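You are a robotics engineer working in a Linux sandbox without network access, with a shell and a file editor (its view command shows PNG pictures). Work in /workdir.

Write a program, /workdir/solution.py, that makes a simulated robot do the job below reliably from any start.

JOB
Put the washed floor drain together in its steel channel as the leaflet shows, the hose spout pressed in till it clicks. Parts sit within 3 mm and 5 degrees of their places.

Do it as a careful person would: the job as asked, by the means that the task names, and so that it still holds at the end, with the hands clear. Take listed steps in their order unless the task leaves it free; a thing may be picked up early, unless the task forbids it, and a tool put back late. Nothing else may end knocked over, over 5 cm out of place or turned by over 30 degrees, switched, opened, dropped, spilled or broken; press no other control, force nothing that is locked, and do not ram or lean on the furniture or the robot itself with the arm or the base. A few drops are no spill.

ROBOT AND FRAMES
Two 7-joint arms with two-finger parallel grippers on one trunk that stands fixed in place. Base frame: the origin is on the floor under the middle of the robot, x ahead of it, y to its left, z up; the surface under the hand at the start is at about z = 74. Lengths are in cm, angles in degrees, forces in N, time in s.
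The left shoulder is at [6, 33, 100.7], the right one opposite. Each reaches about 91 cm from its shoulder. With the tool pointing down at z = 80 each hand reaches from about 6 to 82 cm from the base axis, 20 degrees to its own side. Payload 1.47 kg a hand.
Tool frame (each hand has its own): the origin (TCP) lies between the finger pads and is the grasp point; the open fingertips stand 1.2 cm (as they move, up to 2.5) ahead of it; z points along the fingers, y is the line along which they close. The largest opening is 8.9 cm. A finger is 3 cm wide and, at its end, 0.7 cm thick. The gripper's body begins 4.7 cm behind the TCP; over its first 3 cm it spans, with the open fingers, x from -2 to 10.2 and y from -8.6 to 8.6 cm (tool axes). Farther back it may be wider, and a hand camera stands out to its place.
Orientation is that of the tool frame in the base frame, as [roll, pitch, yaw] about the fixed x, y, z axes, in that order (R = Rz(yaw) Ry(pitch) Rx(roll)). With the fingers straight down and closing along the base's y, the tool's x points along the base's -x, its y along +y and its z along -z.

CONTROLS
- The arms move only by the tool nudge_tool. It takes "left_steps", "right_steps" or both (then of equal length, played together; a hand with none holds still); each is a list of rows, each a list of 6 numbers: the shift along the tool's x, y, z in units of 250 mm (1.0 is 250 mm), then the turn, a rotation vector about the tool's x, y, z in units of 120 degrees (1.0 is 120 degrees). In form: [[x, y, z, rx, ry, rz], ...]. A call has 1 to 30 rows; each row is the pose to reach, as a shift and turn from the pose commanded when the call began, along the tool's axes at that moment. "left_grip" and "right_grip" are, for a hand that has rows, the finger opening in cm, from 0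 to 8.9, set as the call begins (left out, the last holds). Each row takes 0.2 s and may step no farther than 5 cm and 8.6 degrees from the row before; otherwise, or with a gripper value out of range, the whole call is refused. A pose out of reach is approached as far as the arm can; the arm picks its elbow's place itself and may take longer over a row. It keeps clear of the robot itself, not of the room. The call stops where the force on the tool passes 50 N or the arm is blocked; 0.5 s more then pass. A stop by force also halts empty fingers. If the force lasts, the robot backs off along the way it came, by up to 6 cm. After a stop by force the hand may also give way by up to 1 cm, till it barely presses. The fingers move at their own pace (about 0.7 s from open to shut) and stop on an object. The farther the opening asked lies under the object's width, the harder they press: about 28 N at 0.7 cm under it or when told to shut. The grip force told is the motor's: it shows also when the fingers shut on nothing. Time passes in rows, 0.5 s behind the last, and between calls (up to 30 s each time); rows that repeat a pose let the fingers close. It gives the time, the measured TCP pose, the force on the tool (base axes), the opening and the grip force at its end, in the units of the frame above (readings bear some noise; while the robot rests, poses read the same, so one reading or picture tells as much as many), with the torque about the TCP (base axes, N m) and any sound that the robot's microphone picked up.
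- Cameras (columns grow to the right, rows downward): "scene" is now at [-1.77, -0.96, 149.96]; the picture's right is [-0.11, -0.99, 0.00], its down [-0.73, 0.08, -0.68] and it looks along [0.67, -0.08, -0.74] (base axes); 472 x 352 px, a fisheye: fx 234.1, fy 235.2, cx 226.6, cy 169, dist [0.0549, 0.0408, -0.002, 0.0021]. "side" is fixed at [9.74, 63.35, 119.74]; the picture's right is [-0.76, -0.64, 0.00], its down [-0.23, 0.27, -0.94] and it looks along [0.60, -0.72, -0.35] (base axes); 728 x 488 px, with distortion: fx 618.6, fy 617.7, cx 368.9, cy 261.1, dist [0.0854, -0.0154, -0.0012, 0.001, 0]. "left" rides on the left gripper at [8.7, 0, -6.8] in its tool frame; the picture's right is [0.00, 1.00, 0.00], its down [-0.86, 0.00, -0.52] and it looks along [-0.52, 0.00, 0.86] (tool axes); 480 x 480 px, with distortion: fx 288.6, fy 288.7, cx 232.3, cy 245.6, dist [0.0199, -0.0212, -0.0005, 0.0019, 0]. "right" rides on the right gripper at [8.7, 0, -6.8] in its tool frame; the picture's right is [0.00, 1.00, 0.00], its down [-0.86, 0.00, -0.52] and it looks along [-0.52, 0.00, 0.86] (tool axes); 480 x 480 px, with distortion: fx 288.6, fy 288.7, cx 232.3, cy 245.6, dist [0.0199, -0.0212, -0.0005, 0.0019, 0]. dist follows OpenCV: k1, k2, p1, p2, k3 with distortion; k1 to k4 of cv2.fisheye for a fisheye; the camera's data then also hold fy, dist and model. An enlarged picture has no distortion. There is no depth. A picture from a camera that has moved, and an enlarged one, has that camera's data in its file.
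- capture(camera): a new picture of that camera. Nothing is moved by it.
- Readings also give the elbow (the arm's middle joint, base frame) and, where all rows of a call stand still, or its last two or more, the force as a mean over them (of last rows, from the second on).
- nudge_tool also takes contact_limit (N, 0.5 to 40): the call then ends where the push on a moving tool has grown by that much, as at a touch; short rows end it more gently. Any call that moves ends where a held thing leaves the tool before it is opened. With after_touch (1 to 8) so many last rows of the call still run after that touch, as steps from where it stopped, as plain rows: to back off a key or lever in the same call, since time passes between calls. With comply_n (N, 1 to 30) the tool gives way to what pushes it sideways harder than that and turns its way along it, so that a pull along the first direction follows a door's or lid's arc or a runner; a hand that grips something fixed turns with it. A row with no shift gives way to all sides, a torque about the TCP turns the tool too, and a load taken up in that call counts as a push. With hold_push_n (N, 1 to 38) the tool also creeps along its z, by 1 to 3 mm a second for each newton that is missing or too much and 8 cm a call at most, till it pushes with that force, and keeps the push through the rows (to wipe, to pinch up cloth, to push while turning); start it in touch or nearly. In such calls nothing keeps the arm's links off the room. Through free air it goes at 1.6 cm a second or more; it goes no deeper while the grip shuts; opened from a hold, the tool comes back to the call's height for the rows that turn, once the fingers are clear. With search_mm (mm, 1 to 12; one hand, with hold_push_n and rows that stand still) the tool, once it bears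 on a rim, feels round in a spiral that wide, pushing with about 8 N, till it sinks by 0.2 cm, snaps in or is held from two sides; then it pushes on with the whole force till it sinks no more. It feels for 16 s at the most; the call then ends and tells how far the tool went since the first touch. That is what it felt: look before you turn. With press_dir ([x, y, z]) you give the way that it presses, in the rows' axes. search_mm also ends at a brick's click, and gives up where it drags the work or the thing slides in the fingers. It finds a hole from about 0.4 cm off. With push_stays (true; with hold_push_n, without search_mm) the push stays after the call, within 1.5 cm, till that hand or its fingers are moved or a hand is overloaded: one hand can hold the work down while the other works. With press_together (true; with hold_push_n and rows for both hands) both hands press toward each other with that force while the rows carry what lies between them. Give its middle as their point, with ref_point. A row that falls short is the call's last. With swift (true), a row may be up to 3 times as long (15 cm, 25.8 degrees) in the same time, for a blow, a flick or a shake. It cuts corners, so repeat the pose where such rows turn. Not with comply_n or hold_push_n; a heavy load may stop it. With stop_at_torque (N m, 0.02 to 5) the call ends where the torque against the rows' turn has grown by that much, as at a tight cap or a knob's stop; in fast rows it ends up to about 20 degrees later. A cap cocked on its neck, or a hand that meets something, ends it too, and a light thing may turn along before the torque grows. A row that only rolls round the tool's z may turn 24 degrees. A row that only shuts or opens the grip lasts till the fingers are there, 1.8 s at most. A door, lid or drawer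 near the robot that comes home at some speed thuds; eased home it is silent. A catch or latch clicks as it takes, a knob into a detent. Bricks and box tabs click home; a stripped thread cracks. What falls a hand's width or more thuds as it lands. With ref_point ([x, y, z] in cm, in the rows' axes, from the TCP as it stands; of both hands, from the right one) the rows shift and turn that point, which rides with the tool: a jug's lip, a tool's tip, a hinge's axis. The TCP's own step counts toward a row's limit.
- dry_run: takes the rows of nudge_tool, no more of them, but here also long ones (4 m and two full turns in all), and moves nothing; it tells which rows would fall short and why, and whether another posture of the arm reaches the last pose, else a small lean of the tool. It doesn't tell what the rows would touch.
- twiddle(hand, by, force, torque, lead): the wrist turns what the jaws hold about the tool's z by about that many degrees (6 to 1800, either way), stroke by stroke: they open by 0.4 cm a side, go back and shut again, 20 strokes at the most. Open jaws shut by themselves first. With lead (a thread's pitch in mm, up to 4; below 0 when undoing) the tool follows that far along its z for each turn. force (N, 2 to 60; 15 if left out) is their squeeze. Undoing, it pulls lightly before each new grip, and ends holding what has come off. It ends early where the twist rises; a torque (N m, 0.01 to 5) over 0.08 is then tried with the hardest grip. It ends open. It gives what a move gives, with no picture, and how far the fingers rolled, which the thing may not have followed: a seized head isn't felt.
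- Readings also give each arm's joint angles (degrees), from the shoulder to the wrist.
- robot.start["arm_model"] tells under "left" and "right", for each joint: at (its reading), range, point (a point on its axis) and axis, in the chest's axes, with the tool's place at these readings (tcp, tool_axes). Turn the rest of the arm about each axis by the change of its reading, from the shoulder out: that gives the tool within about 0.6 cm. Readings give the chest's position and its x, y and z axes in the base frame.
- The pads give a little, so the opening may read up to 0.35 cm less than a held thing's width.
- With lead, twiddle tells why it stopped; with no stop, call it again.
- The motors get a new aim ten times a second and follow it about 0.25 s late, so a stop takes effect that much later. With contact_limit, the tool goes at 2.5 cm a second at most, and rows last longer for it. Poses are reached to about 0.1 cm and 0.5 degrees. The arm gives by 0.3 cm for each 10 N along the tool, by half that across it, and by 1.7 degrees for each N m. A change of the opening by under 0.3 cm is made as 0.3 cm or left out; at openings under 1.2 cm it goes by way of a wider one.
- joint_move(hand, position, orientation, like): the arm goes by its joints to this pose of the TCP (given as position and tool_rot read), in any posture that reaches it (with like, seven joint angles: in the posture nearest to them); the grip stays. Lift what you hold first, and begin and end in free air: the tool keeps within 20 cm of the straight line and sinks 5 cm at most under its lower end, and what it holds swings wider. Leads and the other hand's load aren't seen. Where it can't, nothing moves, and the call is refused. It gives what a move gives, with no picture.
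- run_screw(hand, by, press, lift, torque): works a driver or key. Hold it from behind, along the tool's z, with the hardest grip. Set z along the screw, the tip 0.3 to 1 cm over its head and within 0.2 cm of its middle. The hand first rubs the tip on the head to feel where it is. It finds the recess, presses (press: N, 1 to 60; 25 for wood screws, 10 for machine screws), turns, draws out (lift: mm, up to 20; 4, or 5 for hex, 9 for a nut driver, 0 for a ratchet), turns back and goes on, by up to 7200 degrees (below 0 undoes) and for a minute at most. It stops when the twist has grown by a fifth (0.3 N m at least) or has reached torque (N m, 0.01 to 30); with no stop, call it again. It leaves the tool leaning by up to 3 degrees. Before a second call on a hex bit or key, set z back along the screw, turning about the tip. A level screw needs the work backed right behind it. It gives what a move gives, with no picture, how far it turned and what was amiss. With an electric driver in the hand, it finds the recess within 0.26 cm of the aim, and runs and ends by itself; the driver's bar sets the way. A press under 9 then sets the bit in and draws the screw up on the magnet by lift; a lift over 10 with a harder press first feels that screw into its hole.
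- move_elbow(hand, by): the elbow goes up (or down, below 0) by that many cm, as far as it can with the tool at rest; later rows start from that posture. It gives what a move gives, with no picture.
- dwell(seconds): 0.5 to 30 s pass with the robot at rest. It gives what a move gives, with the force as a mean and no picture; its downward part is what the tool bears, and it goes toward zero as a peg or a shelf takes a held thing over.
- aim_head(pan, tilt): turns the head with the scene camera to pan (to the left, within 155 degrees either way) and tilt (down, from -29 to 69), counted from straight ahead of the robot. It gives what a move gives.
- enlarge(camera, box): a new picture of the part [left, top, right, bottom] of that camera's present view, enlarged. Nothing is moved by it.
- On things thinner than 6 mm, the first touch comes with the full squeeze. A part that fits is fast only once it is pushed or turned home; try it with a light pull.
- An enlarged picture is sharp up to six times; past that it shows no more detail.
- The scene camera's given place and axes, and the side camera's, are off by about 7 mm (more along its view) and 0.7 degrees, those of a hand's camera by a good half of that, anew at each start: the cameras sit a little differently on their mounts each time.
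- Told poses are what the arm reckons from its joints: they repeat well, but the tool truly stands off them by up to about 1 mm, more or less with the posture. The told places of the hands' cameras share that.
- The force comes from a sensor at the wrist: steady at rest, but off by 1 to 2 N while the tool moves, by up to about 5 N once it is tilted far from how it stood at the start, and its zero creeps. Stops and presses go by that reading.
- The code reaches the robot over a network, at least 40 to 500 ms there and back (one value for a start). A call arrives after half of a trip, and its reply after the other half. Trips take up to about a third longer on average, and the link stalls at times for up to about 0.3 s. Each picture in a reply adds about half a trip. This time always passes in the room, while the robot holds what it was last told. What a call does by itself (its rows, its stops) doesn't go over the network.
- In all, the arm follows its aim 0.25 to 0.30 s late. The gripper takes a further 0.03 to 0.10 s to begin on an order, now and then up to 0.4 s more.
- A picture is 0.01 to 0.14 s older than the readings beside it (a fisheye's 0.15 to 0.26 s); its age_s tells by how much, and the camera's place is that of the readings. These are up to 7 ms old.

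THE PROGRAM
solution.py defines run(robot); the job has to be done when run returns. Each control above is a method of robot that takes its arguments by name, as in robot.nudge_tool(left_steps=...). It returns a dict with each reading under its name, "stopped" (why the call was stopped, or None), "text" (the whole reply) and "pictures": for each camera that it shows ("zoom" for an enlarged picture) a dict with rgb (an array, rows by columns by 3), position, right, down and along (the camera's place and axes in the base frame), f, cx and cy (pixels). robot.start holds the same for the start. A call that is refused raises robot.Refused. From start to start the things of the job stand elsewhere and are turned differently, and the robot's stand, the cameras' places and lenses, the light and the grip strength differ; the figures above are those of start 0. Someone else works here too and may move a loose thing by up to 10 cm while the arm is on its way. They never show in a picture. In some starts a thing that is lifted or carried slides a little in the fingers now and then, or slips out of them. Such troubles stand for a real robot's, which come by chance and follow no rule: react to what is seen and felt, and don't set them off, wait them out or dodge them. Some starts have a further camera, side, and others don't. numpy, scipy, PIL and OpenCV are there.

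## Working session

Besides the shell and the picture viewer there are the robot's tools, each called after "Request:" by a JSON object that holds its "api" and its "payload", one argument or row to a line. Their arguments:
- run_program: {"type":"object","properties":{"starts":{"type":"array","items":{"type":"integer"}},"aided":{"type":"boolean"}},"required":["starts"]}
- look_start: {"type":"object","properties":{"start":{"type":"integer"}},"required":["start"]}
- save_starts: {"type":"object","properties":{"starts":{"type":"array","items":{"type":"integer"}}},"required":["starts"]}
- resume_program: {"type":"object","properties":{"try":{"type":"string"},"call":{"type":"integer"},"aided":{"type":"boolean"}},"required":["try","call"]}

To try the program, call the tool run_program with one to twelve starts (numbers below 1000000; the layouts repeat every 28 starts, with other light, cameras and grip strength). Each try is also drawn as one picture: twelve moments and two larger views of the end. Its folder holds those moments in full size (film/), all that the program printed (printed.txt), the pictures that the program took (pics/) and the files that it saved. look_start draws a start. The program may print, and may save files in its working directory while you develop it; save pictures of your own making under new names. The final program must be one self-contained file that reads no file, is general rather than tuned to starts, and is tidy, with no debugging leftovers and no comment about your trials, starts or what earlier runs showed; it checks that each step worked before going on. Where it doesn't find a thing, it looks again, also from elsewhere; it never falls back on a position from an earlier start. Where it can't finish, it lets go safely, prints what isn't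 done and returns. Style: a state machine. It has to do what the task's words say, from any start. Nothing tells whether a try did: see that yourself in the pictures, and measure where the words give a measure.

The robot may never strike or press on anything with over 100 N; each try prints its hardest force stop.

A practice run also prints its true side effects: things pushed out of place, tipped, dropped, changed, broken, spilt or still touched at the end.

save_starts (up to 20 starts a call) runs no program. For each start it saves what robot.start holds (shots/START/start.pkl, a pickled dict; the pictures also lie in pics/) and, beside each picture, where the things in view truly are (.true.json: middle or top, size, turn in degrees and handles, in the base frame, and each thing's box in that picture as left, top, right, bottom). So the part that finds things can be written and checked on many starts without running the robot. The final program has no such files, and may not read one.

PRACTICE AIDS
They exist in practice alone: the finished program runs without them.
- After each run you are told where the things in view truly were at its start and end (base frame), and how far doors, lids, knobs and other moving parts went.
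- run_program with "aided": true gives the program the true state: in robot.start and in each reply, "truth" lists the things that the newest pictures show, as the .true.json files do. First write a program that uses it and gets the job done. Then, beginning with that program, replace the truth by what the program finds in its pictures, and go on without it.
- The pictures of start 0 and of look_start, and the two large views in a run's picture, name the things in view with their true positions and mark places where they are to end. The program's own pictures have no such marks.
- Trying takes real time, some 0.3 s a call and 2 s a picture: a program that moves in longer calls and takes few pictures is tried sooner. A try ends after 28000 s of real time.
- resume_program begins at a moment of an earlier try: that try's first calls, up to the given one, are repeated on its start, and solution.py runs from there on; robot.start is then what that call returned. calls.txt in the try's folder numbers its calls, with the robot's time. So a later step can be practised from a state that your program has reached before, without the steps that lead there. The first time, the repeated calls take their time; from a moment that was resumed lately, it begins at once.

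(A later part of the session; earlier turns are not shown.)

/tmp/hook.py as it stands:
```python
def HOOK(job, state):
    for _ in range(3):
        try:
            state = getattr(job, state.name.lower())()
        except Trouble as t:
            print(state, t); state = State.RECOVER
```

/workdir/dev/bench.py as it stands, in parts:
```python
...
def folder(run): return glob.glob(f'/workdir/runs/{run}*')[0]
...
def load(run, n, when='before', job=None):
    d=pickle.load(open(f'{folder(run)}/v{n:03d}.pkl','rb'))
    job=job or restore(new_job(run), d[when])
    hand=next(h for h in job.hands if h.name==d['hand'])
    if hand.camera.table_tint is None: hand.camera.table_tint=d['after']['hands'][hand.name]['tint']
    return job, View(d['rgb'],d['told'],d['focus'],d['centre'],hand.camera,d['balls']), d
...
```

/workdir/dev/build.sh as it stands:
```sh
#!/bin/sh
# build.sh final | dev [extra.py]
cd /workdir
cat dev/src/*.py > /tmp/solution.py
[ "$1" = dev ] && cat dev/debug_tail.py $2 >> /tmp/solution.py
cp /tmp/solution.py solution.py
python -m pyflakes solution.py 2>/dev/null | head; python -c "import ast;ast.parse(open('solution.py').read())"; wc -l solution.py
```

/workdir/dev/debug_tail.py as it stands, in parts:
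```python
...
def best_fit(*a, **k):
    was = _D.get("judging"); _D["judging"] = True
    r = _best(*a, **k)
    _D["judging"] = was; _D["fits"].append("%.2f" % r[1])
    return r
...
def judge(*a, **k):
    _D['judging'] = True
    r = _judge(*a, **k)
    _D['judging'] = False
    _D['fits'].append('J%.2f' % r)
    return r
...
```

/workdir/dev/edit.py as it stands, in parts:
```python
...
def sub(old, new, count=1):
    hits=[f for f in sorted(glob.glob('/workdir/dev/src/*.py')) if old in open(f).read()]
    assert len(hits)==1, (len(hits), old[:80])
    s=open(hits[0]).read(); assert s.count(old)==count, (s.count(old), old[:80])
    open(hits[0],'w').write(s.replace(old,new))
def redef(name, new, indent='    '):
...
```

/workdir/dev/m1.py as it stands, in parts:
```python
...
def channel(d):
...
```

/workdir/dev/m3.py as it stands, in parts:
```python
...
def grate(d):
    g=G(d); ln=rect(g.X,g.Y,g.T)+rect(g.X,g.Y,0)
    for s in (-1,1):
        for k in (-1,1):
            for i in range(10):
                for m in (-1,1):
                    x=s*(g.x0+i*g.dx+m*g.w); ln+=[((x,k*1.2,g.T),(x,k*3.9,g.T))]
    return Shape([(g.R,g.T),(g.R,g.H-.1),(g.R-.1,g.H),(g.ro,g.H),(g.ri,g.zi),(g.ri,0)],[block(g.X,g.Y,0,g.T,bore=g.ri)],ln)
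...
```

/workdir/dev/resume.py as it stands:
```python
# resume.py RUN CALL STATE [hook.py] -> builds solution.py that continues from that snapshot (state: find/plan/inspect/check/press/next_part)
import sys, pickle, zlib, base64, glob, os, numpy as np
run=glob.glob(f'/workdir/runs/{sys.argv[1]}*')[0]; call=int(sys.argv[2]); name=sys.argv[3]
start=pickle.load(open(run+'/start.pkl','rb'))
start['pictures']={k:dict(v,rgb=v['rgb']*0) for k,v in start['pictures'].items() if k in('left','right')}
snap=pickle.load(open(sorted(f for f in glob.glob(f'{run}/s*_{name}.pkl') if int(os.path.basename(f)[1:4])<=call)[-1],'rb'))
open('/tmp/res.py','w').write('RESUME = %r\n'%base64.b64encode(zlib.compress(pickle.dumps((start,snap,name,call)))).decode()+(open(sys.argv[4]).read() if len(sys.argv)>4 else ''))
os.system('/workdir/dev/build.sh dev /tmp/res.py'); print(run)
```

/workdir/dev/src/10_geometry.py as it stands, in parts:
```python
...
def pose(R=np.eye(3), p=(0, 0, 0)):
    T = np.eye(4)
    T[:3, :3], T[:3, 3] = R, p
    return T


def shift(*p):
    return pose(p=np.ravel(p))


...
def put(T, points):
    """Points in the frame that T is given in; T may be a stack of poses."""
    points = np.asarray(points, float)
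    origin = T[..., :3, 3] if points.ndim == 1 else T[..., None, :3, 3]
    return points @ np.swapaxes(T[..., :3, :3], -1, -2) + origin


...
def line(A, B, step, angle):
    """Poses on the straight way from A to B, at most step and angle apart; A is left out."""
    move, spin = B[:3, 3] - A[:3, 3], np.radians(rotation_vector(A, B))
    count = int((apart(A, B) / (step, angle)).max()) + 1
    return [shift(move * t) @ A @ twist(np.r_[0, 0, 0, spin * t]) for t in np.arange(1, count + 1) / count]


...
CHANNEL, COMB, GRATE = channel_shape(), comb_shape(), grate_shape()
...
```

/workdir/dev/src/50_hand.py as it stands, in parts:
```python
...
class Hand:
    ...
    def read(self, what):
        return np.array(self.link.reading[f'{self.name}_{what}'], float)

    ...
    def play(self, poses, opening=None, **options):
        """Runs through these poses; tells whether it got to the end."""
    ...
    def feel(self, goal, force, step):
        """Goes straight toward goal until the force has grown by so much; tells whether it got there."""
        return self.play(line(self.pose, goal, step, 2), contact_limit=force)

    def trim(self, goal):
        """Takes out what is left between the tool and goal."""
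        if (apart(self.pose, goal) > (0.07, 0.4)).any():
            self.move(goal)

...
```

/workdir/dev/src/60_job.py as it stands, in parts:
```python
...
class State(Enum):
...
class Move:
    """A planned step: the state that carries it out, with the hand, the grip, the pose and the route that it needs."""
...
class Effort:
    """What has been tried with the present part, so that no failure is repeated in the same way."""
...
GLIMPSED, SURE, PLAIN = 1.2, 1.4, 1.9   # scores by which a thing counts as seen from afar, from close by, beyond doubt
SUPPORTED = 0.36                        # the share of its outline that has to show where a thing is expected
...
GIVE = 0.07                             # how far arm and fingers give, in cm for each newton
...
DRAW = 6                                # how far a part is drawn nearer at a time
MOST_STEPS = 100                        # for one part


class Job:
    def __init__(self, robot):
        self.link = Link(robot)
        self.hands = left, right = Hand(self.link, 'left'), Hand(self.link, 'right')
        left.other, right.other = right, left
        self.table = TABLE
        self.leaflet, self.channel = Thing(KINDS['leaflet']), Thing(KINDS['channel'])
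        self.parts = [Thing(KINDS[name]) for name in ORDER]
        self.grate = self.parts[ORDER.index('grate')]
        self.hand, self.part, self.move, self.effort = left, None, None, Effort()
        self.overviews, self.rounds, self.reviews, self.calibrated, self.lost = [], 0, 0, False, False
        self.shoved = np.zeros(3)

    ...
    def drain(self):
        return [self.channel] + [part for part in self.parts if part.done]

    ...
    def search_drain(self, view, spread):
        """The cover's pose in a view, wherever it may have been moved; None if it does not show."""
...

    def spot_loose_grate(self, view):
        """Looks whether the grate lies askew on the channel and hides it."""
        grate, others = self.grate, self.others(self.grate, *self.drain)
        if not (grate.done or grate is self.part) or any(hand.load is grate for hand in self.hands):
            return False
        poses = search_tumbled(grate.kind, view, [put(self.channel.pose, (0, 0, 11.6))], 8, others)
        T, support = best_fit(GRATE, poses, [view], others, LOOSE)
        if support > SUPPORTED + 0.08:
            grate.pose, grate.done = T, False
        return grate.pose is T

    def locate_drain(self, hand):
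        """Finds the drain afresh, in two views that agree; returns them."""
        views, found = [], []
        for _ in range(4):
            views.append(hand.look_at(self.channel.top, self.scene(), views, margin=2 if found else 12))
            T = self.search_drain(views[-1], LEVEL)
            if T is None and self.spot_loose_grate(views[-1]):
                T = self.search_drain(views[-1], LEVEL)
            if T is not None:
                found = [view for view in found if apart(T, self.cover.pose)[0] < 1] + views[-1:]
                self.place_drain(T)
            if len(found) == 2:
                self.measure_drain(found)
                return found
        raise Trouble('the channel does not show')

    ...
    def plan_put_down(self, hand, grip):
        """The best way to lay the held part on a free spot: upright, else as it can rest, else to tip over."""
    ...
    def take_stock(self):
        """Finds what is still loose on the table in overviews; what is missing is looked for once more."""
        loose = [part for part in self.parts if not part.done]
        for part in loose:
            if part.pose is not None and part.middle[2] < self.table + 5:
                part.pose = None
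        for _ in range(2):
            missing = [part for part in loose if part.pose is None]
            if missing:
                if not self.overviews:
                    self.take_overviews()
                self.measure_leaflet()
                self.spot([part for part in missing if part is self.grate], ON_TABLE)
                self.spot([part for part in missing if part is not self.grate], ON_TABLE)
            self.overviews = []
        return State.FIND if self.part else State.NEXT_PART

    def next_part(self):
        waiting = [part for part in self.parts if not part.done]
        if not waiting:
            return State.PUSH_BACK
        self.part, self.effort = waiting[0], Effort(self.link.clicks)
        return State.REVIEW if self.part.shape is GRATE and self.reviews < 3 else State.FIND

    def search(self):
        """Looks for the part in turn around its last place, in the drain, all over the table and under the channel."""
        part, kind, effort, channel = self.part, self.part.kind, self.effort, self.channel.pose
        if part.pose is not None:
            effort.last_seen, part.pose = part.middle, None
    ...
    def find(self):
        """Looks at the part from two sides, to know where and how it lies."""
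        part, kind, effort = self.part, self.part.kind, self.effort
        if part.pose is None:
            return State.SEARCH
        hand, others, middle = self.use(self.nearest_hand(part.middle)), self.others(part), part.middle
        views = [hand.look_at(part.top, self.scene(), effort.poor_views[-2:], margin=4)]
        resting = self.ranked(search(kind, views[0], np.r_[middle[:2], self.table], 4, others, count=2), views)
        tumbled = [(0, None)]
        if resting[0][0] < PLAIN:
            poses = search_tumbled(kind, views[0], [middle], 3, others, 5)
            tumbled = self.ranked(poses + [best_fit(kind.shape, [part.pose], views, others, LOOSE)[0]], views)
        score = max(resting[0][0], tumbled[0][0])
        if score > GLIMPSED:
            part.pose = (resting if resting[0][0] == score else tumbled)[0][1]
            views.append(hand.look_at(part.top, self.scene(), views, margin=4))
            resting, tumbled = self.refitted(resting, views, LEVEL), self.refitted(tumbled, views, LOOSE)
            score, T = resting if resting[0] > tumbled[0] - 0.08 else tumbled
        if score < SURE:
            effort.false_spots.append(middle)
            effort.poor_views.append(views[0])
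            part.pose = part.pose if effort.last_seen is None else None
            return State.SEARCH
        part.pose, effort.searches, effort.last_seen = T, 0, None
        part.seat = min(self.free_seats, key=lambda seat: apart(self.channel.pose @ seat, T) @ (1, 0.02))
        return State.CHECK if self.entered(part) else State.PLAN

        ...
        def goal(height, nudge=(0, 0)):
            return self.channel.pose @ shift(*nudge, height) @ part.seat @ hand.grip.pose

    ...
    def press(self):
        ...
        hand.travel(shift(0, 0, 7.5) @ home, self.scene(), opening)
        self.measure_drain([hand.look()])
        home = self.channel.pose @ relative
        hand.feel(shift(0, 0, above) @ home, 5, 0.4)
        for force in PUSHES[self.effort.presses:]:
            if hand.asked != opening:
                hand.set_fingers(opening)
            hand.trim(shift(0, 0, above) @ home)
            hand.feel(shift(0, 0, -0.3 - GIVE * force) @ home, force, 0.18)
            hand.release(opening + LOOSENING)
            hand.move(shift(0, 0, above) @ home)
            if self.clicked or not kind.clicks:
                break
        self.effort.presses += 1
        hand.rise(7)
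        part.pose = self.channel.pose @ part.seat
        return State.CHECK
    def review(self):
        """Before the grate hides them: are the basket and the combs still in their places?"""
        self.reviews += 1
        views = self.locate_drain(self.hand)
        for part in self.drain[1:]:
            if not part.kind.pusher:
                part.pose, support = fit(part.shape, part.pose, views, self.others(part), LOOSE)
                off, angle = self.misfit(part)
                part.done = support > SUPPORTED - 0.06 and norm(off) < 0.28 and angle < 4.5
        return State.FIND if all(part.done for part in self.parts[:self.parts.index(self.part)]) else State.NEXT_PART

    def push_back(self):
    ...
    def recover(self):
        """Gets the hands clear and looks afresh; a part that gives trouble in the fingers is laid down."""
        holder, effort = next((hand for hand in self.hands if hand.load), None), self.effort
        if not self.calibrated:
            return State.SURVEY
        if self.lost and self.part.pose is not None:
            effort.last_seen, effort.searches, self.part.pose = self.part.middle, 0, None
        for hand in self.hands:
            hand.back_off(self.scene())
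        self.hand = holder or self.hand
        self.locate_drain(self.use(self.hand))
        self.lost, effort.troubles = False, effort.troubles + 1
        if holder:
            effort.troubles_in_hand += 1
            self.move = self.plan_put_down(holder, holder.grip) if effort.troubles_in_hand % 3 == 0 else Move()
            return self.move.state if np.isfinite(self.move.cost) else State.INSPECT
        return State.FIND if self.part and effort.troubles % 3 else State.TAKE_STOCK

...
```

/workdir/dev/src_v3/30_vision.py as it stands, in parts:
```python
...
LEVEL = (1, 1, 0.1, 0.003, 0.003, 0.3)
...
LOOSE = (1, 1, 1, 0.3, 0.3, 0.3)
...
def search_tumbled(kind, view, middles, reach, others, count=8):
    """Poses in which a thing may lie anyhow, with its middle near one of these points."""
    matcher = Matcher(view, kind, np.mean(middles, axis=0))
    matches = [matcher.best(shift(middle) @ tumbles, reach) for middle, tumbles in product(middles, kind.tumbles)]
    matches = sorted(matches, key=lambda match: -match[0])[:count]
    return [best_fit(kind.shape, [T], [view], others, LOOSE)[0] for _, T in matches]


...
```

```bash
cd /workdir && cat dev/bench.py dev/edit.py && cat dev/src/30_vision.py
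```

```text
import glob
for f in sorted(glob.glob('/workdir/dev/src/*.py')): exec(open(f).read())
import pickle, time, sys, json
from types import SimpleNamespace as NS
np.set_printoptions(precision=2,suppress=True,linewidth=170)
NAMES={'floor drain leaflet':'leaflet','drain channel':'channel','drain seal':'seal','drain grate':'grate'}
def folder(run): return glob.glob(f'/workdir/runs/{run}*')[0]
def restore(job, snap):
    for t, (_, t.pose, t.seat, t.done) in zip((job.leaflet, job.channel, *job.parts), snap['things']): pass
    job.table, job.calibrated, job.rounds = snap['table'], snap['calibrated'], 1
    job.part = None if snap['part'] is None else job.parts[snap['part']]
    for h in job.hands:
        d = snap['hands'][h.name]
        h.camera.mount, h.camera.table_tint, h.bias, h.asked = d['mount'], d['tint'], d['bias'], d['asked']
        h.load, h.grip = job.part if d['load'] else None, d['grip'] and Grip(*d['grip'])
        T = d['pose']
        job.link.reading.update({h.name+'_position': T[:3,3]-h.bias, h.name+'_tool_rot': Rotation.from_matrix(T[:3,:3]).as_euler('xyz',degrees=True), h.name+'_joint angles': d['q'], h.name+'_width': d['grip'][1] if d['load'] else d['asked']})
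        if h.name == snap['hand']: job.hand = h
    return job
def new_job(run): return Job(NS(start=pickle.load(open(folder(run)+'/start.pkl','rb'))))
def snap(run, name): return restore(new_job(run), pickle.load(open(glob.glob(f'{folder(run)}/s{name}*.pkl')[0],'rb')))
def load(run, n, when='before', job=None):
    d=pickle.load(open(f'{folder(run)}/v{n:03d}.pkl','rb'))
    job=job or restore(new_job(run), d[when])
    hand=next(h for h in job.hands if h.name==d['hand'])
    if hand.camera.table_tint is None: hand.camera.table_tint=d['after']['hands'][hand.name]['tint']
    return job, View(d['rgb'],d['told'],d['focus'],d['centre'],hand.camera,d['balls']), d
def truth(d, name): return [x for x in d['truth'] or [] if NAMES.get(x['name'],x['name'])==name]
def draw(view, items, name=None, k=1):
    img=cv2.resize(view.rgb,None,fx=k,fy=k,interpolation=cv2.INTER_CUBIC)
    for (shape,T),c in zip(items,[(255,0,0),(0,255,255),(255,0,255),(0,255,0),(255,255,0)]*9):
        for u,v in view.outline(shape,T,())[1]: img[int((v+.5)*k),int((u+.5)*k)]=c
    if name: cv2.imwrite(name,img[...,::-1])
    return img
import glob
def sub(old, new, count=1):
    hits=[f for f in sorted(glob.glob('/workdir/dev/src/*.py')) if old in open(f).read()]
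    assert len(hits)==1, (len(hits), old[:80])
    s=open(hits[0]).read(); assert s.count(old)==count, (s.count(old), old[:80])
    open(hits[0],'w').write(s.replace(old,new))
def redef(name, new, indent='    '):
    import re
    for f in sorted(glob.glob('/workdir/dev/src/*.py')):
        s=open(f).read()
        m=list(re.finditer(r'^%sdef %s\(.*?(?=^\n*(?:%s)?\S(?<![ ]))'%(indent,name,indent) ,s,re.S|re.M))
        lines=s.split('\n'); at=[i for i,l in enumerate(lines) if l.startswith(f'{indent}def {name}(')]
        if len(at)==1:
            i=at[0]; j=i+1
            while j<len(lines) and (not lines[j].strip() or lines[j].startswith(indent+' ')): j+=1
            while not lines[j-1].strip(): j-=1
            open(f,'w').write('\n'.join(lines[:i]+(new.strip('\n').split('\n') if new.strip() else [])+lines[j:])); return
        assert not at, name
    raise KeyError(name)


# ---------------------------------------------------------------- seeing

# Warmth and greenness of each colour, counted from the table's own.
TINTS = {'grey': (-0.24, -0.025), 'blue': (-1.2, 0.08), 'green': (-0.24, 0.56), 'yellow': (0.85, 0.34)}
# How far (cm) a fit looks for edges, step by step.
WIDE = (0.8, 0.8, 0.6, 0.6, 0.45, 0.45, 0.3)
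COARSE = (0.3, 0.2, 0.2, 0.14, 0.1)
FINE = (0.1, 0.07, 0.05, 0.035, 0.025, 0.025)
# How far a fit may stray from its guess: three shifts (cm), three turns (radians).
ON_TABLE = (1, 1, 0.01, 0.003, 0.003, 0.3)
LEVEL = (1, 1, 0.1, 0.003, 0.003, 0.3)
ROUGHLY_LEVEL = (1, 1, 1, 0.02, 0.02, 0.3)
LOOSE = (1, 1, 1, 0.3, 0.3, 0.3)
IN_HAND = (0.5, 0.15, 0.3, 0.05, 0.3, 0.1)
# The likeness and the edge that a hidden pixel counts with.
UNKNOWN = (0.3, 0, 0)


def ramp(x, low, high):
    return np.clip((x - low) / (high - low), 0, 1)


def doubled(x, y):
    """A direction as a vector of twice its angle, so that opposite directions agree."""
    return np.stack([x * x - y * y, 2 * x * y], -1)


@dataclass
class Camera:
    """What is learnt about a hand's camera: how it sits on its mount and how the table looks to it."""
    mount: np.ndarray = field(default_factory=lambda: np.eye(4))
    table_tint: np.ndarray = None


class View:
    """A pinhole picture, with the balls of the grippers that may hide things in it."""

    def __init__(self, rgb, told, focus, centre, camera, balls):
        self.rgb, self.told, self.focus, self.centre = rgb, told, focus, np.array(centre, float)
        self.camera, self.balls = camera, balls
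        self.size = np.array(rgb.shape[1::-1])
        soft = cv2.GaussianBlur(np.sqrt(rgb.astype(np.float32) + 4) * 16, (0, 0), 0.9)
        self.slopes = [cv2.Scharr(soft, cv2.CV_32F, *d) / 32 for d in ((1, 0), (0, 1))]

    @classmethod
    def of(cls, picture, camera, balls):
        axes = Rotation.from_matrix(np.array([picture[k] for k in ('right', 'down', 'along')], float).T)
        told = pose(axes.as_matrix(), picture['position'])
        return cls(picture['rgb'], told, picture['f'], (picture['cx'], picture['cy']), camera, balls)

    @property
    def T(self):
        return self.told @ self.camera.mount

    @property
    def eye(self):
        return self.T[:3, 3]

    def project(self, points):
        local = put(inv(self.T), points)
        return local[..., :2] / np.maximum(local[..., 2:], 0.1) * self.focus + self.centre

    def rays(self, pixels):
        flat = (pixels - self.centre) / self.focus
        return unit(np.concatenate([flat, np.ones_like(flat[..., :1])], -1)) @ self.T[:3, :3].T

    def scale(self, point):
        """Pixels to the cm at this point."""
        return self.focus / max(put(inv(self.T), point)[2], 1)

    def shrunk(self, factor):
        size = np.round(self.size * min(factor, 1)).astype(int)
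        k = size / self.size
        rgb = cv2.resize(self.rgb, tuple(size), interpolation=cv2.INTER_AREA)
        return View(rgb, self.told, self.focus * k.mean(), (self.centre + 0.5) * k - 0.5, self.camera, self.balls)

    def tint(self):
        """Warmth, greenness and brightness of every pixel."""
        r, g, b = np.moveaxis(np.log(cv2.GaussianBlur(self.rgb.astype(np.float32), (0, 0), 0.7) + 8), -1, 0)
        return np.stack([r - b, g - (r + b) / 2], -1), (r + g + b) / 3

    def likeness(self, colour):
        """How well each pixel matches a colour, from 0 to 1."""
        tint, light = self.tint()
        if colour == 'printed':
            return ramp(cv2.GaussianBlur(np.abs(light - cv2.medianBlur(light, 5)), (0, 0), 2.5), 0.008, 0.025)
        tint, light = tint - self.camera.table_tint, light - np.percentile(light, 70)
        if colour == 'black':
            return ramp(light, -0.6, -1) * ramp(norm(tint - TINTS['grey'], axis=-1), 0.4, 0.25)
        wanted = np.array(TINTS[colour])
        along = tint @ wanted / (wanted @ wanted)
        across = norm(tint - along[..., None] * wanted, axis=-1)
        if colour == 'grey':
            return ramp(along, 0.3, 0.7) * ramp(along, 2.6, 2) * ramp(across, 0.2, 0.12)
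        return ramp(along, 0.25, 0.5) * ramp(across, 0.6 * norm(wanted), 0.4 * norm(wanted))

    def depth(self, shape, T, rays):
        """The distance to a shape along each ray."""
        return shape.cast(put(inv(T), self.eye), rays.reshape(-1, 3) @ T[:3, :3]).reshape(rays.shape[:-1])

    def covered(self, things=(), seen=None):
        """Which pixels show a gripper or one of these things, unless the seen thing stands before it."""
        mask = np.zeros(self.rgb.shape[:2], np.uint8)
        for ball in self.balls[put(inv(self.T), self.balls[:, :3])[:, 2] > self.balls[:, 3] + 0.5]:
            centre, radius = self.project(ball[:3]), (1.1 * ball[3] + 0.25) * self.scale(ball[:3])
            cv2.circle(mask, tuple(int(v) for v in centre), int(radius) + 1, 1, -1)
        rays = self.rays(np.stack(np.meshgrid(*[np.arange(1, n, 3) for n in self.size]), -1))
        limit = 1e3
        if seen:
            limit = cv2.erode(np.minimum(self.depth(seen.shape, seen.pose, rays), limit), np.ones((5, 5))) - 0.3
        for thing in things:
            hit = (self.depth(thing.shape, thing.pose, rays) < limit).astype(np.uint8)
            mask |= cv2.dilate(cv2.resize(hit, tuple(self.size), interpolation=cv2.INTER_NEAREST), np.ones((3, 3)))
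        return mask > 0

    def outline(self, shape, T, others=None):
        """A shape's edge points, their pixels and the normals there; with others, only those in plain sight."""
        points, tangents = shape.outline(put(inv(T), self.eye))
        points, tangents = put(T, points), tangents @ T[:3, :3].T
        pixels = self.project(points)
        along = (self.project(points + 0.01 * tangents) - pixels) * 100
        keep = norm(along, axis=1) > 0.3 * self.scale(put(T, shape.middle))
        if others is not None:
            keep &= ((pixels > 4) & (pixels < self.size - 5)).all(1)
            keep[keep] = in_sight(self.eye, points[keep], self.balls, others)
        return points[keep], pixels[keep], unit(along[keep]) @ np.array([[0, 1], [-1, 0]])

    def nearest_edges(self, pixels, normals, blur):
        """The offset to the picture's edges along each normal, and how surely there is one within blur pixels."""
        offsets = np.arange(-int(3 * blur + 3), int(3 * blur + 3) + 1)
        at = (pixels[:, None] + offsets[:, None] * normals[:, None]).astype(np.float32)
        gx, gy = (cv2.remap(slope, at[..., 0], at[..., 1], cv2.INTER_LINEAR) for slope in self.slopes)
        nx, ny = normals.T[..., None, None]
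        across, along = norm(gx * nx + gy * ny, axis=2), norm(gy * nx - gx * ny, axis=2)
        before, here, after = across[:, :-2], across[:, 1:-1], across[:, 2:]
        peak = (here > before) & (here >= after) & (here > 2 * along[:, 1:-1])
        offset = offsets[1:-1] + peak * 0.5 * (before - after) / np.minimum(before - 2 * here + after, -1e-6)
        weight = peak * here ** 2 / (here ** 2 + 16) * np.exp(-0.5 * (offset / blur) ** 2)
        total = weight.sum(1)
        return (weight * offset).sum(1) / (total + 1e-9), total / (total + 0.3)


def in_sight(eye, points, balls, things):
    """Which points are hidden from eye by none of the balls and none of the things."""
    rays, distance = unit(points - eye), norm(points - eye, axis=1)
    away = balls[:, :3] - eye
    away, radius = away[norm(away, axis=1) > balls[:, 3]], balls[norm(away, axis=1) > balls[:, 3], 3]
    along = rays @ away.T
    grazed = (away ** 2).sum(1) - along ** 2 < (radius + 0.08) ** 2
    shown = ~(grazed & (along > 0) & (along < distance[:, None])).any(1)
    for thing in things:
        to = put(thing.pose, thing.shape.middle) - eye
        near = shown & (to @ to - (rays @ to) ** 2 < thing.shape.radius ** 2)
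        depth = thing.shape.cast(put(inv(thing.pose), eye), rays[near] @ thing.pose[:3, :3])
        shown[near] = depth > distance[near] - 0.1
    return shown


def fit(shape, T, views, others=(), spread=ON_TABLE, blurs=COARSE + FINE, axes=np.eye(3), camera=None):
    """Draws a pose onto the edges in the views; returns it and how much of its outline the pictures bear out.

    spread counts along axes. If a camera is given, its mount is fitted along with the pose.
    """
    middle, frame = put(T, shape.middle), np.kron(np.eye(4), axes)
    prior = frame @ np.diag(np.r_[spread, [0.5] * 3, [0.01] * 3] ** -2.0) @ frame.T
    x, now, support = np.zeros(12), T, 0
    mount = camera.mount if camera else None
    for blur in blurs:
        H, g, found = prior.copy(), -prior @ x, []
        for view in views:
            points, pixels, normals = view.outline(shape, now, others)
            if len(points) < 12:
                continue
            sigma = max(0.7, blur * view.scale(middle))
            offset, sure = view.nearest_edges(pixels, normals, sigma)
            local = put(inv(view.T), points)
            push = np.c_[normals, -(normals * local[:, :2]).sum(1) / local[:, 2]] * view.focus / local[:, 2:]
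            world = push @ view.T[:3, :3].T
            J = np.c_[world, np.cross(points - middle - x[:3], world), -push, -np.cross(local, push)]
            J[:, 6:] *= camera is not None
            weight = sure * 20 / max(len(points), 100) / sigma ** 2
            H, g = H + J.T @ (J * weight[:, None]), g + J.T @ (weight * offset)
            found.append(sure)
        x += np.linalg.solve(H, g)
        now = shift(middle) @ twist(x[:6]) @ shift(-middle) @ T
        support = np.concatenate(found).mean() if found else 0
        if camera:
            camera.mount = mount @ twist(x[6:])
    return now, support


def best_fit(shape, guesses, views, others, spread, axes=np.eye(3)):
    """The best of the fits from these guesses, reaching near and far for edges; the first one wins a near tie."""
    fits = [fit(shape, T, views, others, spread, blurs + FINE, axes)
            for T, blurs in product(guesses, (COARSE, WIDE + COARSE))]
    best = max(fits, key=lambda result: result[1])[0]
    fits += [fit(shape, best @ shift(x, 0, 0), views, others, spread, axes=axes) for x in shape.echoes]
    return max(fits, key=lambda result: result[1] + 0.01 * (result is fits[0]))


class Matcher:
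    """Slides drawings of one kind of thing over a shrunk view, and scores colour and edges together."""

    def __init__(self, view, kind, near, masked=(), seen=None):
        self.shape = kind.shape
        self.view = view = view.shrunk(np.interp(self.shape.radius, (3, 6, 17), (6, 4.5, 2)) / view.scale(near))
        gx, gy = view.slopes
        edges = doubled(gx, gy).sum(2) / ((gx ** 2 + gy ** 2).sum(2) + 25)[..., None]
        self.maps = np.dstack([view.likeness(kind.colour), cv2.GaussianBlur(edges, (0, 0), 0.6)]).astype(np.float32)
        self.maps[view.covered(masked, seen)] = UNKNOWN

    def spots(self, area, count):
        """The points of a grid around which the colour is densest."""
        columns, rows = np.moveaxis(self.view.project(area), -1, 0).astype(np.float32)
        seen = cv2.remap(self.maps[..., 0], columns, rows, cv2.INTER_LINEAR)
        sigma = 0.4 * self.shape.radius / norm(area[0, 1] - area[0, 0])
        heap = cv2.GaussianBlur(seen, (0, 0), sigma) - 0.6 * cv2.GaussianBlur(seen, (0, 0), 2 * sigma)
        peaks = (heap == cv2.dilate(heap, np.ones((2 * int(sigma) + 1,) * 2))) & (heap > 0.06)
        return area[peaks][np.argsort(-heap[peaks])[:count]]

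    def match(self, T, reach):
        """The best score for a level shift within reach of pose T, and the pose that has it."""
        view, middle = self.view, put(T, self.shape.middle)
        pixels = view.project(put(T, self.shape.sparse))
        low, high = np.floor(pixels.min(0)).astype(int) - 6, np.ceil(pixels.max(0)).astype(int) + 7
        if (high - low).max() > 250:
            return 0, T
        grid = np.stack(np.meshgrid(*map(np.arange, low, high)), -1)
        inside = np.isfinite(view.depth(self.shape, T, view.rays(grid))).astype(np.float32)
        ring = cv2.dilate(inside, np.ones((5, 5))) - inside
        drawing = np.zeros(inside.shape + (3,), np.float32)
        drawing[..., 0] = inside / (inside.sum() + 1) - ring / (ring.sum() + 1)
        _, pixels, normals = view.outline(self.shape, T)
        column, row = np.clip(np.round(pixels).astype(int) - low, 0, high - low - 1).T
        np.add.at(drawing[..., 1:], (row, column), 1.5 * doubled(*normals.T) / max(len(row), 1))
        margin = int(reach * view.scale(middle))
        size = tuple(high - low + 2 * margin)
        window = cv2.warpAffine(self.maps, np.c_[np.eye(2), margin - low], size, borderValue=UNKNOWN)
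        _, score, _, best = cv2.minMaxLoc(cv2.matchTemplate(window, drawing, cv2.TM_CCORR))
        ray = view.rays(view.project(middle) + best - margin)
        return score, shift(view.eye + ray * (middle - view.eye)[2] / ray[2] - middle) @ T

    def best(self, poses, reach):
        """The best match for a group of poses."""
        matches = sorted((self.match(T, reach) for T in poses), key=lambda match: -match[0])
        return max((self.match(T, 0.2 * self.shape.radius) for _, T in matches[:3]), key=lambda match: match[0])


def judge(kind, T, views, others=()):
    """How well the views bear out a thing at this pose, by colour and by edges."""
    middle, scores = put(T, kind.shape.middle), []
    for view in views:
        shown = len(view.outline(kind.shape, T, others)[0]) / max(len(view.outline(kind.shape, T)[0]), 1)
        if shown > 0.3:
            support = fit(kind.shape, T, [view], others, LOOSE, FINE)[1] * min(shown / 0.7, 1)
            scores.append(Matcher(view, kind, middle, others, Thing(kind, T)).match(T, 0.5)[0] + support)
    return np.mean(scores) if scores else 0


def search(kind, view, around, reach, others=(), spread=ON_TABLE, count=4):
    """Poses in which a thing may rest within reach of a point, on the level surface through that point."""
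    matcher, grid = Matcher(view, kind, around, others), np.arange(-reach, reach, 0.5)
    area = around + np.stack(np.meshgrid(grid, grid, put(kind.rests[0][0], kind.shape.middle)[2]), -1)[:, :, 0]
    matches = [matcher.best(shift(*spot[:2], around[2]) @ rests, 0.5 * kind.shape.radius)
               for spot, rests in product(matcher.spots(area, count), kind.rests)]
    return [best_fit(kind.shape, [T], [view], others, spread)[0] for score, T in matches if score > 0.45]


def search_tumbled(kind, view, middles, reach, others, count=8):
    """Poses in which a thing may lie anyhow, with its middle near one of these points."""
    matcher = Matcher(view, kind, np.mean(middles, axis=0))
    matches = [matcher.best(shift(middle) @ tumbles, reach) for middle, tumbles in product(middles, kind.tumbles)]
    matches = sorted(matches, key=lambda match: -match[0])[:count]
    return [best_fit(kind.shape, [T], [view], others, LOOSE)[0] for _, T in matches]


def fit_mount(camera, shape, views, poses):
    """Finds the mount that makes a thing's poses in single views agree; returns its pose."""
    corners = shape.middle + shape.half * list(product(SIDES, repeat=3))
    seen = [put(inv(view.T) @ T, corners) for view, T in zip(views, poses)]

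    def misfit(x):
        wanted = put(poses[0] @ twist(x[:6]), corners)
        errors = [put(view.told @ twist(x[6:]), points) - wanted for view, points in zip(views, seen)]
        return np.r_[np.ravel(errors), 0.2 * x[6:9], 10 * x[9:]]

    x = least_squares(misfit, np.zeros(12), loss='soft_l1', f_scale=0.1).x
    camera.mount = twist(x[6:])
    return flattened(poses[0] @ twist(x[:6]))
```

```bash
cd /workdir && sed -n 661,720p runs/041_start47/log.txt | cut -c1-200 | grep -v "^  c"; ls runs | tail -30 | tr '\n' ' '; for r in runs/041_*; do echo $r $(grep -A14 "^PRESS hose" $r/log.txt | grep -E " L(24|33|40) " | sed -E 's/.* L([0-9]+) .*F \[(.*)\] w ([0-9.]+) .*q \[[^]]*\] ?(.{0,30}).*/L\1 F[\2] w\3 \4;/'); done
```

```text
  TROUBLE the channel is not where it was
    v150 0.20 
RECOVER hose spout real 1561 call 545
    v151 0.39 0.27 J1.58 J1.04 0.39 
    v152 0.31 J1.26 J1.27 0.32 0.50 0.34 0.13 0.10 0.50 0.39 0.23 J0.81 J0.59 0.40 
    v153 0.26 0.30 J0.97 J1.10 0.30 
  TROUBLE the channel does not show
    v154 0.42 0.29 J1.26 J1.11 0.42 
RECOVER hose spout real 1587 call 555
    v155 0.21 0.47 J0.77 J1.28 0.47 
    v156 0.22 0.49 J0.93 J1.31 0.50 0.51 
FIND hose spout real 1597 call 560
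    v157 0.15 0.15 0.24 0.14 0.23 0.09 J1.08 J1.05 J1.04 J1.01 J1.07 J0.23 
    v158 0.11 0.18 0.10 0.18 J0.62 J0.81 J0.62 J0.82 
SEARCH hose spout real 1611 call 567
    v159 0.00 0.00 0.23 0.00 J0.00 J0.00 J0.58 J0.00 
SEARCH hose spout real 1624 call 572
    v160 J0.89 J1.10 J0.70 J0.82 J0.83 J0.87 J0.00 J0.00 J0.84 J0.85 J0.79 J0.63 J0.88 J0.87 
FIND hose spout real 1635 call 575
    v161 0.33 0.21 0.18 0.15 0.12 0.13 J1.09 J1.01 J0.84 J0.93 J0.88 J0.78 
    v162 0.14 0.16 0.12 0.13 J0.80 J0.88 J0.74 J0.77 
SEARCH hose spout real 1649 call 580
TAKE_STOCK hose spout real 1649 call 580
    v163  
    v164 J0.70 J0.61 0.15 0.11 0.12 0.17 0.16 0.14 J0.62 J0.62 J0.66 J0.63 J0.89 J0.60 
    v165  
    v166 0.41 0.17 0.34 J0.35 J0.47 J0.53 J0.76 J0.97 J0.87 J0.53 J0.77 J0.97 J0.49 J0.88 
034_start67 035_start41 036_start14 036_start15 036_start16 036_start17 036_start18 036_start19 036_start20 036_start21 036_start22 036_start23 036_start24 036_start25 038_start19 039_start19 039_start22 040_start19 041_start17 041_start42 041_start43 041_start44 041_start46 041_start47 041_start48 041_start49 041_start50 041_start51 041_start52 041_start53 runs/041_start17 L24 F[ 0.1 -0.4 0.5] w3.08 row 14 (left hand): TOUCH; the;
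runs/041_start42 L24 F[-0.4 0.2 2.4] w3.2 row 14 (left hand): TOUCH; the; L33 F[-2.3 1.2 3.6] w2.88 row 18 (left hand): TOUCH; the;
runs/041_start43 L24 F[-0.7 -0.9 2.4] w3.08 row 13 (left hand): TOUCH; the;
runs/041_start44 L24 F[-1.2 0.4 3.2] w2.99 row 16 (left hand): TOUCH; the;
runs/041_start46 L24 F[-1.2 0.3 3.5] w3.54 row 14 (right hand): TOUCH; th; L33 F[-2. 0.1 2. ] w3.09 row 15 (right hand): TOUCH; th;
runs/041_start47 L24 F[-7.8 -1.9 20.3] w3.46 ; L33 F[-12.2 -6.2 28.1] w3.35 heard: snap;
runs/041_start48 L24 F[-1.5 -0.8 2. ] w3.0 row 15 (left hand): TOUCH; the;
runs/041_start49 L24 F[1.5 0.8 0.3] w3.08 row 14 (left hand): TOUCH; the;
runs/041_start50 L24 F[ 0.3 -0.4 1.3] w3.0 row 15 (left hand): TOUCH; the;
runs/041_start51 L24 F[-1.2 -1.1 1.9] w3.1 row 15 (left hand): TOUCH; the;
runs/041_start52 L24 F[1. 0.6 2.8] w3.07 row 15 (left hand): TOUCH; the; L33 F[0.1 0.4 2.1] w3.56 row 18 (left hand): TOUCH; the;
runs/041_start53 L24 F[ 0.9 -0.1 -0.1] w3.07 row 13 (left hand): TOUCH; the; L33 F[-3.1 2.1 3.9] w3.12 row 16 (left hand): TOUCH; the;
```

```bash
cd /workdir && cat > /tmp/t20.py <<'E'
exec(open('/workdir/dev/bench.py').read())
def test(run,n):
    job,view,d=load(run,n)
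    if not job.grate.done: return
    inner=[p for p in job.parts if p.kind.name in('hair basket','hair comb')]
    out=[]
    for t in (job.grate,job.channel,*inner):
        others=job.others(t,job.grate,*([job.parts[-1]] if job.parts[-1].done else []))
        if t is job.grate: others=job.others(*job.drain)
        out.append(judge(t.kind,t.pose,[view],others))
    print(run,n,d['state'],np.array(out))
for n in range(143,162): test('041_start47',n)
for run in ('041_start42','041_start43','041_start46','041_start52'):
    N=len(glob.glob(folder(run)+'/v*.pkl'))
    for n in range(N-9,N): test(run,n)
E
python /tmp/t20.py
```

```text
041_start47 143 seat [0.48 0.   0.52 0.   0.  ]
041_start47 144 seat [0.38 0.   0.21 0.   0.  ]
041_start47 145 seat [0.52 0.41 0.31 0.23 0.  ]
041_start47 146 check [0.83 0.84 0.2  0.   0.68]
041_start47 147 check [0.66 0.   0.18 0.45 0.  ]
041_start47 148 press [1.49 1.68 0.36 0.53 0.79]
041_start47 149 check [0.62 1.2  1.16 0.   2.04]
041_start47 150 check [0.   0.   1.15 0.71 0.  ]
041_start47 151 recover [0.85 1.3  1.52 0.6  2.26]
041_start47 152 recover [1.23 1.07 0.15 0.6  0.47]
041_start42 130 seat [1.06 1.16 0.49 0.14 0.77]
041_start42 131 seat [0.42 0.   0.39 0.   0.  ]
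041_start42 132 seat [0.   0.   0.25 0.   0.  ]
041_start42 133 seat [0.   0.65 0.   0.47 0.  ]
041_start42 134 check [0.86 0.92 0.24 0.   0.65]
041_start42 135 check [0.   0.   0.19 0.47 0.51]
041_start42 136 press [1.13 1.18 0.33 0.56 0.71]
041_start42 137 check [0.78 0.88 0.32 0.55 0.  ]
041_start42 138 check [0.   0.   0.19 0.52 0.  ]
041_start43 130 seat [0.93 0.64 0.48 0.6  0.  ]
041_start43 131 seat [0.42 0.   0.36 0.   0.  ]
041_start43 132 seat [0.   0.   0.23 0.   0.  ]
041_start43 133 seat [0.48 0.4  0.25 0.   0.  ]
041_start43 134 check [0.77 0.86 0.3  0.   0.7 ]
041_start43 135 check [0.   0.   0.21 0.45 0.  ]
041_start43 136 press [1.43 1.64 0.28 0.69 0.52]
041_start43 137 check [0.   0.   0.36 0.   0.32]
041_start43 138 check [0.65 0.61 0.24 0.   0.63]
041_start46 148 seat [0.92 0.75 0.5  0.68 0.  ]
041_start46 149 seat [0.4  0.   0.49 0.   0.  ]
041_start46 150 seat [0.3  0.   0.25 0.   0.  ]
041_start46 151 seat [0.55 0.52 0.3  0.   0.  ]
041_start46 152 check [0.78 0.94 0.29 0.   0.5 ]
041_start46 153 check [0.   0.   0.21 0.42 0.  ]
041_start46 154 press [1.44 1.59 0.27 0.7  0.58]
041_start46 155 check [0.   0.   0.26 0.   0.46]
041_start46 156 check [0.   0.   0.17 0.   0.28]
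041_start52 133 seat [1.38 1.13 0.52 0.3  0.63]
041_start52 134 seat [0.55 0.   0.46 0.16 0.  ]
041_start52 135 seat [0.   0.   0.27 0.   0.  ]
041_start52 136 seat [0.   0.   0.23 0.28 0.  ]
041_start52 137 check [0.62 0.   0.26 0.42 0.  ]
041_start52 138 check [0.72 0.79 0.21 0.   0.69]
041_start52 139 press [1.52 1.7  0.35 0.65 0.56]
041_start52 140 check [0.   0.   0.36 0.33 0.45]
041_start52 141 check [0.71 0.74 0.2  0.   0.64]
```

```bash
cd /workdir && cp -r dev/src dev/src_v4 && cat > /tmp/e.py <<'E'
exec(open('/workdir/dev/edit.py').read())
sub('''    def trim(self, goal):
''','''    def push(self, goal, force):
        """Bears toward goal with up to this force; an aim that is left beyond the tool is then taken back to it."""
        rows = line(self.pose, goal, 0.18, 2)[-30:]
        self.play(rows, contact_limit=force)
        if not self.link.reading['stopped']:
            self.play([shift(self.pose[:3, 3] - goal[:3, 3]) @ self.pose] * 2)

    def trim(self, goal):
''')
sub("hand.feel(shift(0, 0, -0.3 - GIVE * force) @ home, force, 0.18)","hand.push(shift(0, 0, -0.3 - GIVE * force) @ home, force)")
sub("self.overviews, self.rounds, self.reviews, self.calibrated, self.lost = [], 0, 0, False, False",
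    "self.overviews, self.rounds, self.setbacks, self.calibrated, self.lost = [], 0, 0, False, False")
sub('''MOST_STEPS = 100                        # for one part
''','''MOST_STEPS = 100                        # for one part
MOST_SETBACKS = 4                       # how often the job goes back to a part that was done
''')
sub('''    @property
    def clicked(self):
''','''    @property
    def out_of_turn(self):
        """Whether a part that comes before the present one has to be done again."""
        return not all(part.done for part in self.parts[:self.parts.index(self.part)])

    @property
    def clicked(self):
''')
redef('spot_loose_grate','''
    def uncover(self):
        """Takes it that the grate is off, and the spout with it."""
        for part in self.parts[self.parts.index(self.grate):]:
            part.pose, part.done = None, False

    def shows_bare(self, view):
        """Whether the basket or a comb shows plainly, as neither does under the grate."""
        lid = self.parts[self.parts.index(self.grate):]
        return any(judge(part.kind, part.pose, [view], self.others(part, *lid)) > GLIMPSED
                   for part in self.drain[1:] if not part.kind.pusher and part not in lid)

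    def spot_loose_grate(self, view):
        """Looks whether the grate lies askew on the channel and hides it."""
        grate, others = self.grate, self.others(self.grate, *self.drain)
        if not (grate.done or grate is self.part) or any(hand.load is grate for hand in self.hands):
            return False
        poses = search_tumbled(grate.kind, view, [put(self.channel.pose, (0, 0, 11.6))], 8, others)
        T, support = best_fit(GRATE, poses, [view], others, LOOSE)
        if support > SUPPORTED + 0.08:
            if grate.done:
                self.uncover()
            grate.pose = T
        return grate.pose is T
''')
sub('''            T = self.search_drain(views[-1], LEVEL)
            if T is None and self.spot_loose_grate''','''            if self.grate.done and self.shows_bare(views[-1]):
                self.uncover()
            T = self.search_drain(views[-1], LEVEL)
            if T is None and self.spot_loose_grate''')
redef('next_part','''
    def next_part(self):
        waiting = [part for part in self.parts if not part.done]
        if not waiting:
            return State.PUSH_BACK
        self.setbacks += self.part is not None and not self.part.done
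        if self.setbacks > MOST_SETBACKS:
            return State.FINISH
        self.part, self.effort = waiting[0], Effort(self.link.clicks)
        return State.REVIEW if self.part is self.grate and self.setbacks < 3 else State.FIND
''')
sub('''        self.reviews += 1
''','')
sub('''        return State.FIND if all(part.done for part in self.parts[:self.parts.index(self.part)]) else State.NEXT_PART
''','''        return State.FIND
''')
sub('''        if part.pose is None:
            return State.SEARCH
        hand, others, middle''','''        if self.out_of_turn:
            return State.NEXT_PART
        if part.pose is None:
            return State.SEARCH
        hand, others, middle''')
sub('''            self.move = self.plan_put_down(holder, holder.grip) if effort.troubles_in_hand % 3 == 0 else Move()
''','''            give_up = effort.troubles_in_hand % 3 == 0 or self.out_of_turn
            self.move = self.plan_put_down(holder, holder.grip) if give_up else Move()
''')
E
python /tmp/e.py && grep -n "def line" -A12 dev/src/10_geometry.py && grep -n "reviews\|def uncover" dev/src/*.py; grep -n "def plan_release" -A22 dev/src/40_planning.py
```

```text
80:def line(A, B, step, angle):
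81-    """Poses on the straight way from A to B, at most step and angle apart; A is left out."""
82-    move, spin = B[:3, 3] - A[:3, 3], np.radians(rotation_vector(A, B))
83-    count = int((apart(A, B) / (step, angle)).max()) + 1
84-    return [shift(move * t) @ A @ twist(np.r_[0, 0, 0, spin * t]) for t in np.arange(1, count + 1) / count]
85-
86-
87-@lru_cache(None)
88-def aim(heading, lean=0):
89-    """A tool that points down with its camera toward heading, the fingers leaning that way too."""
90-    return turn('z', heading) @ turn('y', -lean) @ turn('x', 180)
91-
92-
dev/src/60_job.py:258:    def uncover(self):
dev/src/60_job.py:752:    def uncover_drain(self):
172:def plan_release(arm, grip, places, scene, climb, extra=0):
173-    """How to bring a held part down to one of these poses and let go: (cost, index)."""
174-    tightness = partial(scene.tightness, (grip.width, grip.width + LOOSENING))
175-    return best_pose(arm, places @ grip.pose, scene, tightness, [route(climb)], extra)[:2]
176-
177-
178-def plan_handover(giver, given, taker, taken, kind, scene):
179-    """Where in the air the taker can get its grip on a part that the giver holds: (cost, part's pose, taker's grip)."""
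180-    def clearance(grip):
181-        room = 1
182-        for back, (still, moving) in product((0, 1, 2, 4), ((given, grip), (grip, given))):
183-            room = min(room, gap(placed(sweep(still.width), still.pose),
184-                                 placed(sweep(moving.width, moving.opening), moving.pose @ shift(0, 0, -back))))
185-            if room < 0.3:
186-                break
187-        return room
188-
189-    takes = np.array([shift(x, 0, scene.table + z) @ aim(-taker.side * heading, lean) @ turn('z', roll)
190-                      for (x, z), heading, lean, roll
191-                      in product(((46, 24), (54, 27)), (45, 70, 95), range(15, 91, 15), range(0, 360, 30))])
192-    q_take, cost_take = taker.solve(takes)
193-    cost_take += taker.solve(takes @ shift(0, 0, -STANDOFF))[1]
194-    best = np.inf, None, None
```

```bash
cd /workdir && cat > /tmp/e.py <<'E'
exec(open('/workdir/dev/edit.py').read())
sub('''        rows = line(self.pose, goal, 0.18, 2)[-30:]
        self.play(rows, contact_limit=force)
''','''        self.feel(goal, force, 0.18)
''')
sub('def uncover(self):','def forget_grate(self):')
sub('self.uncover()','self.forget_grate()',2)
E
python /tmp/e.py && python dev/resume.py 041_start47 523 press
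```

```text
2277 solution.py
/workdir/runs/041_start47
```

Request:
{"api": "resume_program", "payload": {
  "try": "041_start47",
  "call": 523
}}

```text
start 47: the program ran to its end; ended at 1138 s after 24 calls; force stops 0; side effects: none; picture: runs/042_start47/film.png
truly, at the start (base frame, cm): drain channel middle [66.5, -10.3, 79.3], turned 122.0 degrees; drain seal middle [89.0, 8.9, 75.2], turned -95.0 degrees; odour trap middle [53.1, 34.4, 76.7], turned -66.0 degrees; dip tube middle [73.0, 10.1, 76.4], turned -79.0 degrees; hair basket middle [70.4, 23.2, 75.4], turned 112.0 degrees; hair comb middle [67.1, -32.5, 75.1], turned 71.0 degrees; hair comb middle [59.2, -48.0, 75.1], turned 32.0 degrees; drain grate middle [90.2, -44.2, 75.0], turned -151.0 degrees; hose spout middle [69.5, -44.7, 75.8], turned -34.0 degrees
truly, at the end (base frame, cm): drain channel middle [71.5, -10.8, 79.3], turned 123.0 degrees; drain seal middle [71.6, -10.7, 78.9], turned -142.0 degrees; odour trap middle [71.5, -10.7, 78.4], turned 17.0 degrees; dip tube middle [71.6, -10.8, 79.4], turned 174.0 degrees; hair basket middle [71.6, -10.8, 82.5], turned 135.0 degrees; hair comb middle [76.3, -18.1, 82.6], turned 123.0 degrees; hair comb middle [66.8, -3.3, 82.6], turned 123.0 degrees; drain grate middle [71.6, -10.8, 85.0], turned -57.0 degrees; hose spout middle [71.6, -10.8, 87.7], turned 77.0 degrees
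The hose spout sits within 0.9 mm and 0.3 degrees of its place.
The drain is put together.
real 795 s, calls 547, pictures 3
```

```bash
cd /workdir && cut -c1-200 runs/042_start47/log.txt; python dev/resume.py 041_start47 545 recover
```

```text
PRESS hose spout real 739 call 523
  c524 nudge r n12 t1091 [ 71.97 -11.19 100.41] F [0.  0.5 0.5] w 3.28 0.0 q [19 40 -4 57  8 73 59] 
  c525 nudge r n12 t1094 [ 72.07 -10.59  97.29] F [-0.4  0.   0.4] w 3.28 0.1 q [16 40  4 61 -3 69  3] 
    v0 0.70 
  c527 nudge r n17 L5 t1098 [ 72.06 -10.69  90.55] F [-0.1 -0.1  0.5] w 3.28 0.1 q [16 41  4 71 -4 58  3] 
  c528 nudge r n2 t1099 [ 72.06 -10.64  90.53] F [-0.2  0.3  0.5] w 3.28 0.1 q [16 41  4 71 -3 58  3] 
  c529 nudge r n16 L24 t1104 [ 72.17 -10.55  89.6 ] F [-8.2 -3.6 20.9] w 3.46 18.0 q [16 42  4 71 -4 57  3] 
  c530 nudge r n2 t1105 [ 72.2  -10.5   89.69] F [-0.3 -0.1  1.9] w 3.35 0.7 q [16 43  4 70 -4 58  3] row 2 (right hand): the held thing left the tool; the commanded pose is now the measured o
  c531 nudge r n4 t1107 [ 72.2 -10.5  89.7] F [0.  0.3 0.1] w 4.03 0.0 q [16 43  4 70 -4 58  3] 
  c532 nudge r n2 t1108 [ 72.1  -10.66  90.53] F [ 0.  -0.3  0.6] w 4.03 0.1 q [16 42  4 70 -4 59  3] 
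  c533 nudge r n4 t1109 [ 72.1  -10.66  90.54] F [0.2 0.  0.2] w 3.24 0.0 q [16 42  4 70 -3 58  3] 
  c534 nudge r n19 L33 t1114 [ 72.13 -10.54  89.51] F [-14.5  -5.4  27.7] w 3.46 11.9 q [16 42  4 72 -4 56  3]  heard: snap
  c535 nudge r n2 t1115 [ 72.03 -10.48  89.34] F [-0.1 -0.4  0.3] w 3.96 0.9 q [16 42  4 72 -4 56  3] row 2 (right hand): the held thing left the tool; the commanded pose is now the measured o
  c536 nudge r n4 t1117 [ 72.04 -10.49  89.32] F [ 0.1 -0.4  0.6] w 4.1 0.0 q [16 42  4 72 -4 56  3] 
  c537 nudge r n2 t1118 [ 72.06 -10.62  90.56] F [0.  0.1 0.2] w 4.1 0.0 q [16 42  4 70 -4 58  3] 
  c538 nudge r n5 t1119 [ 72.05 -10.65  97.61] F [-0.6 -0.1  0.3] w 4.1 0.1 q [16 40  4 61 -3 69  3] 
CHECK hose spout real 783 call 538
  c539 nudge r n7 t1122 [66.14 -5.99 96.21] F [-0.3  0.   0. ] w 4.1 0.1 q [ 40  36 -11  73 -21  69  58] 
  c540 nudge r n7 t1124 [62.73 -2.31 97.93] F [0.1 0.1 0.4] w 4.1 0.2 q [ 57  33 -20  82 -37  67 100] 
    v1  
  c542 nudge r n9 t1126 [67.34 -6.99 99.13] F [-0.3  0.  -0.1] w 4.1 0.0 q [ 39  37 -18  65  -5  73 116] 
  c543 nudge r n8 t1128 [ 71.33 -11.04 104.91] F [-0.4 -0.3  0.4] w 4.1 0.0 q [ 22  39 -14  52  20  80 130] 
    v2 0.64 0.60 
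NEXT_PART hose spout real 790 call 544
PUSH_BACK hose spout real 790 call 544
FINISH hose spout real 790 call 544
  c545 nudge r n12 t1134 [ 55.98 -41.67 114.39] F [0.  0.2 0.4] w 4.1 0.1 q [  1  -2 -17  94  15  78  46] 
  c546 nudge r n12 t1137 [ 29.95 -49.96 107.93] F [ 0.1 -0.1  0.3] w 4.1 0.0 q [ -4 -54 -24 140 -14  76 -19] 
  c547 move_ r n0 t1138 [ 29.99 -50.   107.93] F [ 0.1 -0.1  0.3] w 4.1 0.1 q [-34 -47  -6 140   5  75 -39] 
2277 solution.py
/workdir/runs/041_start47
```

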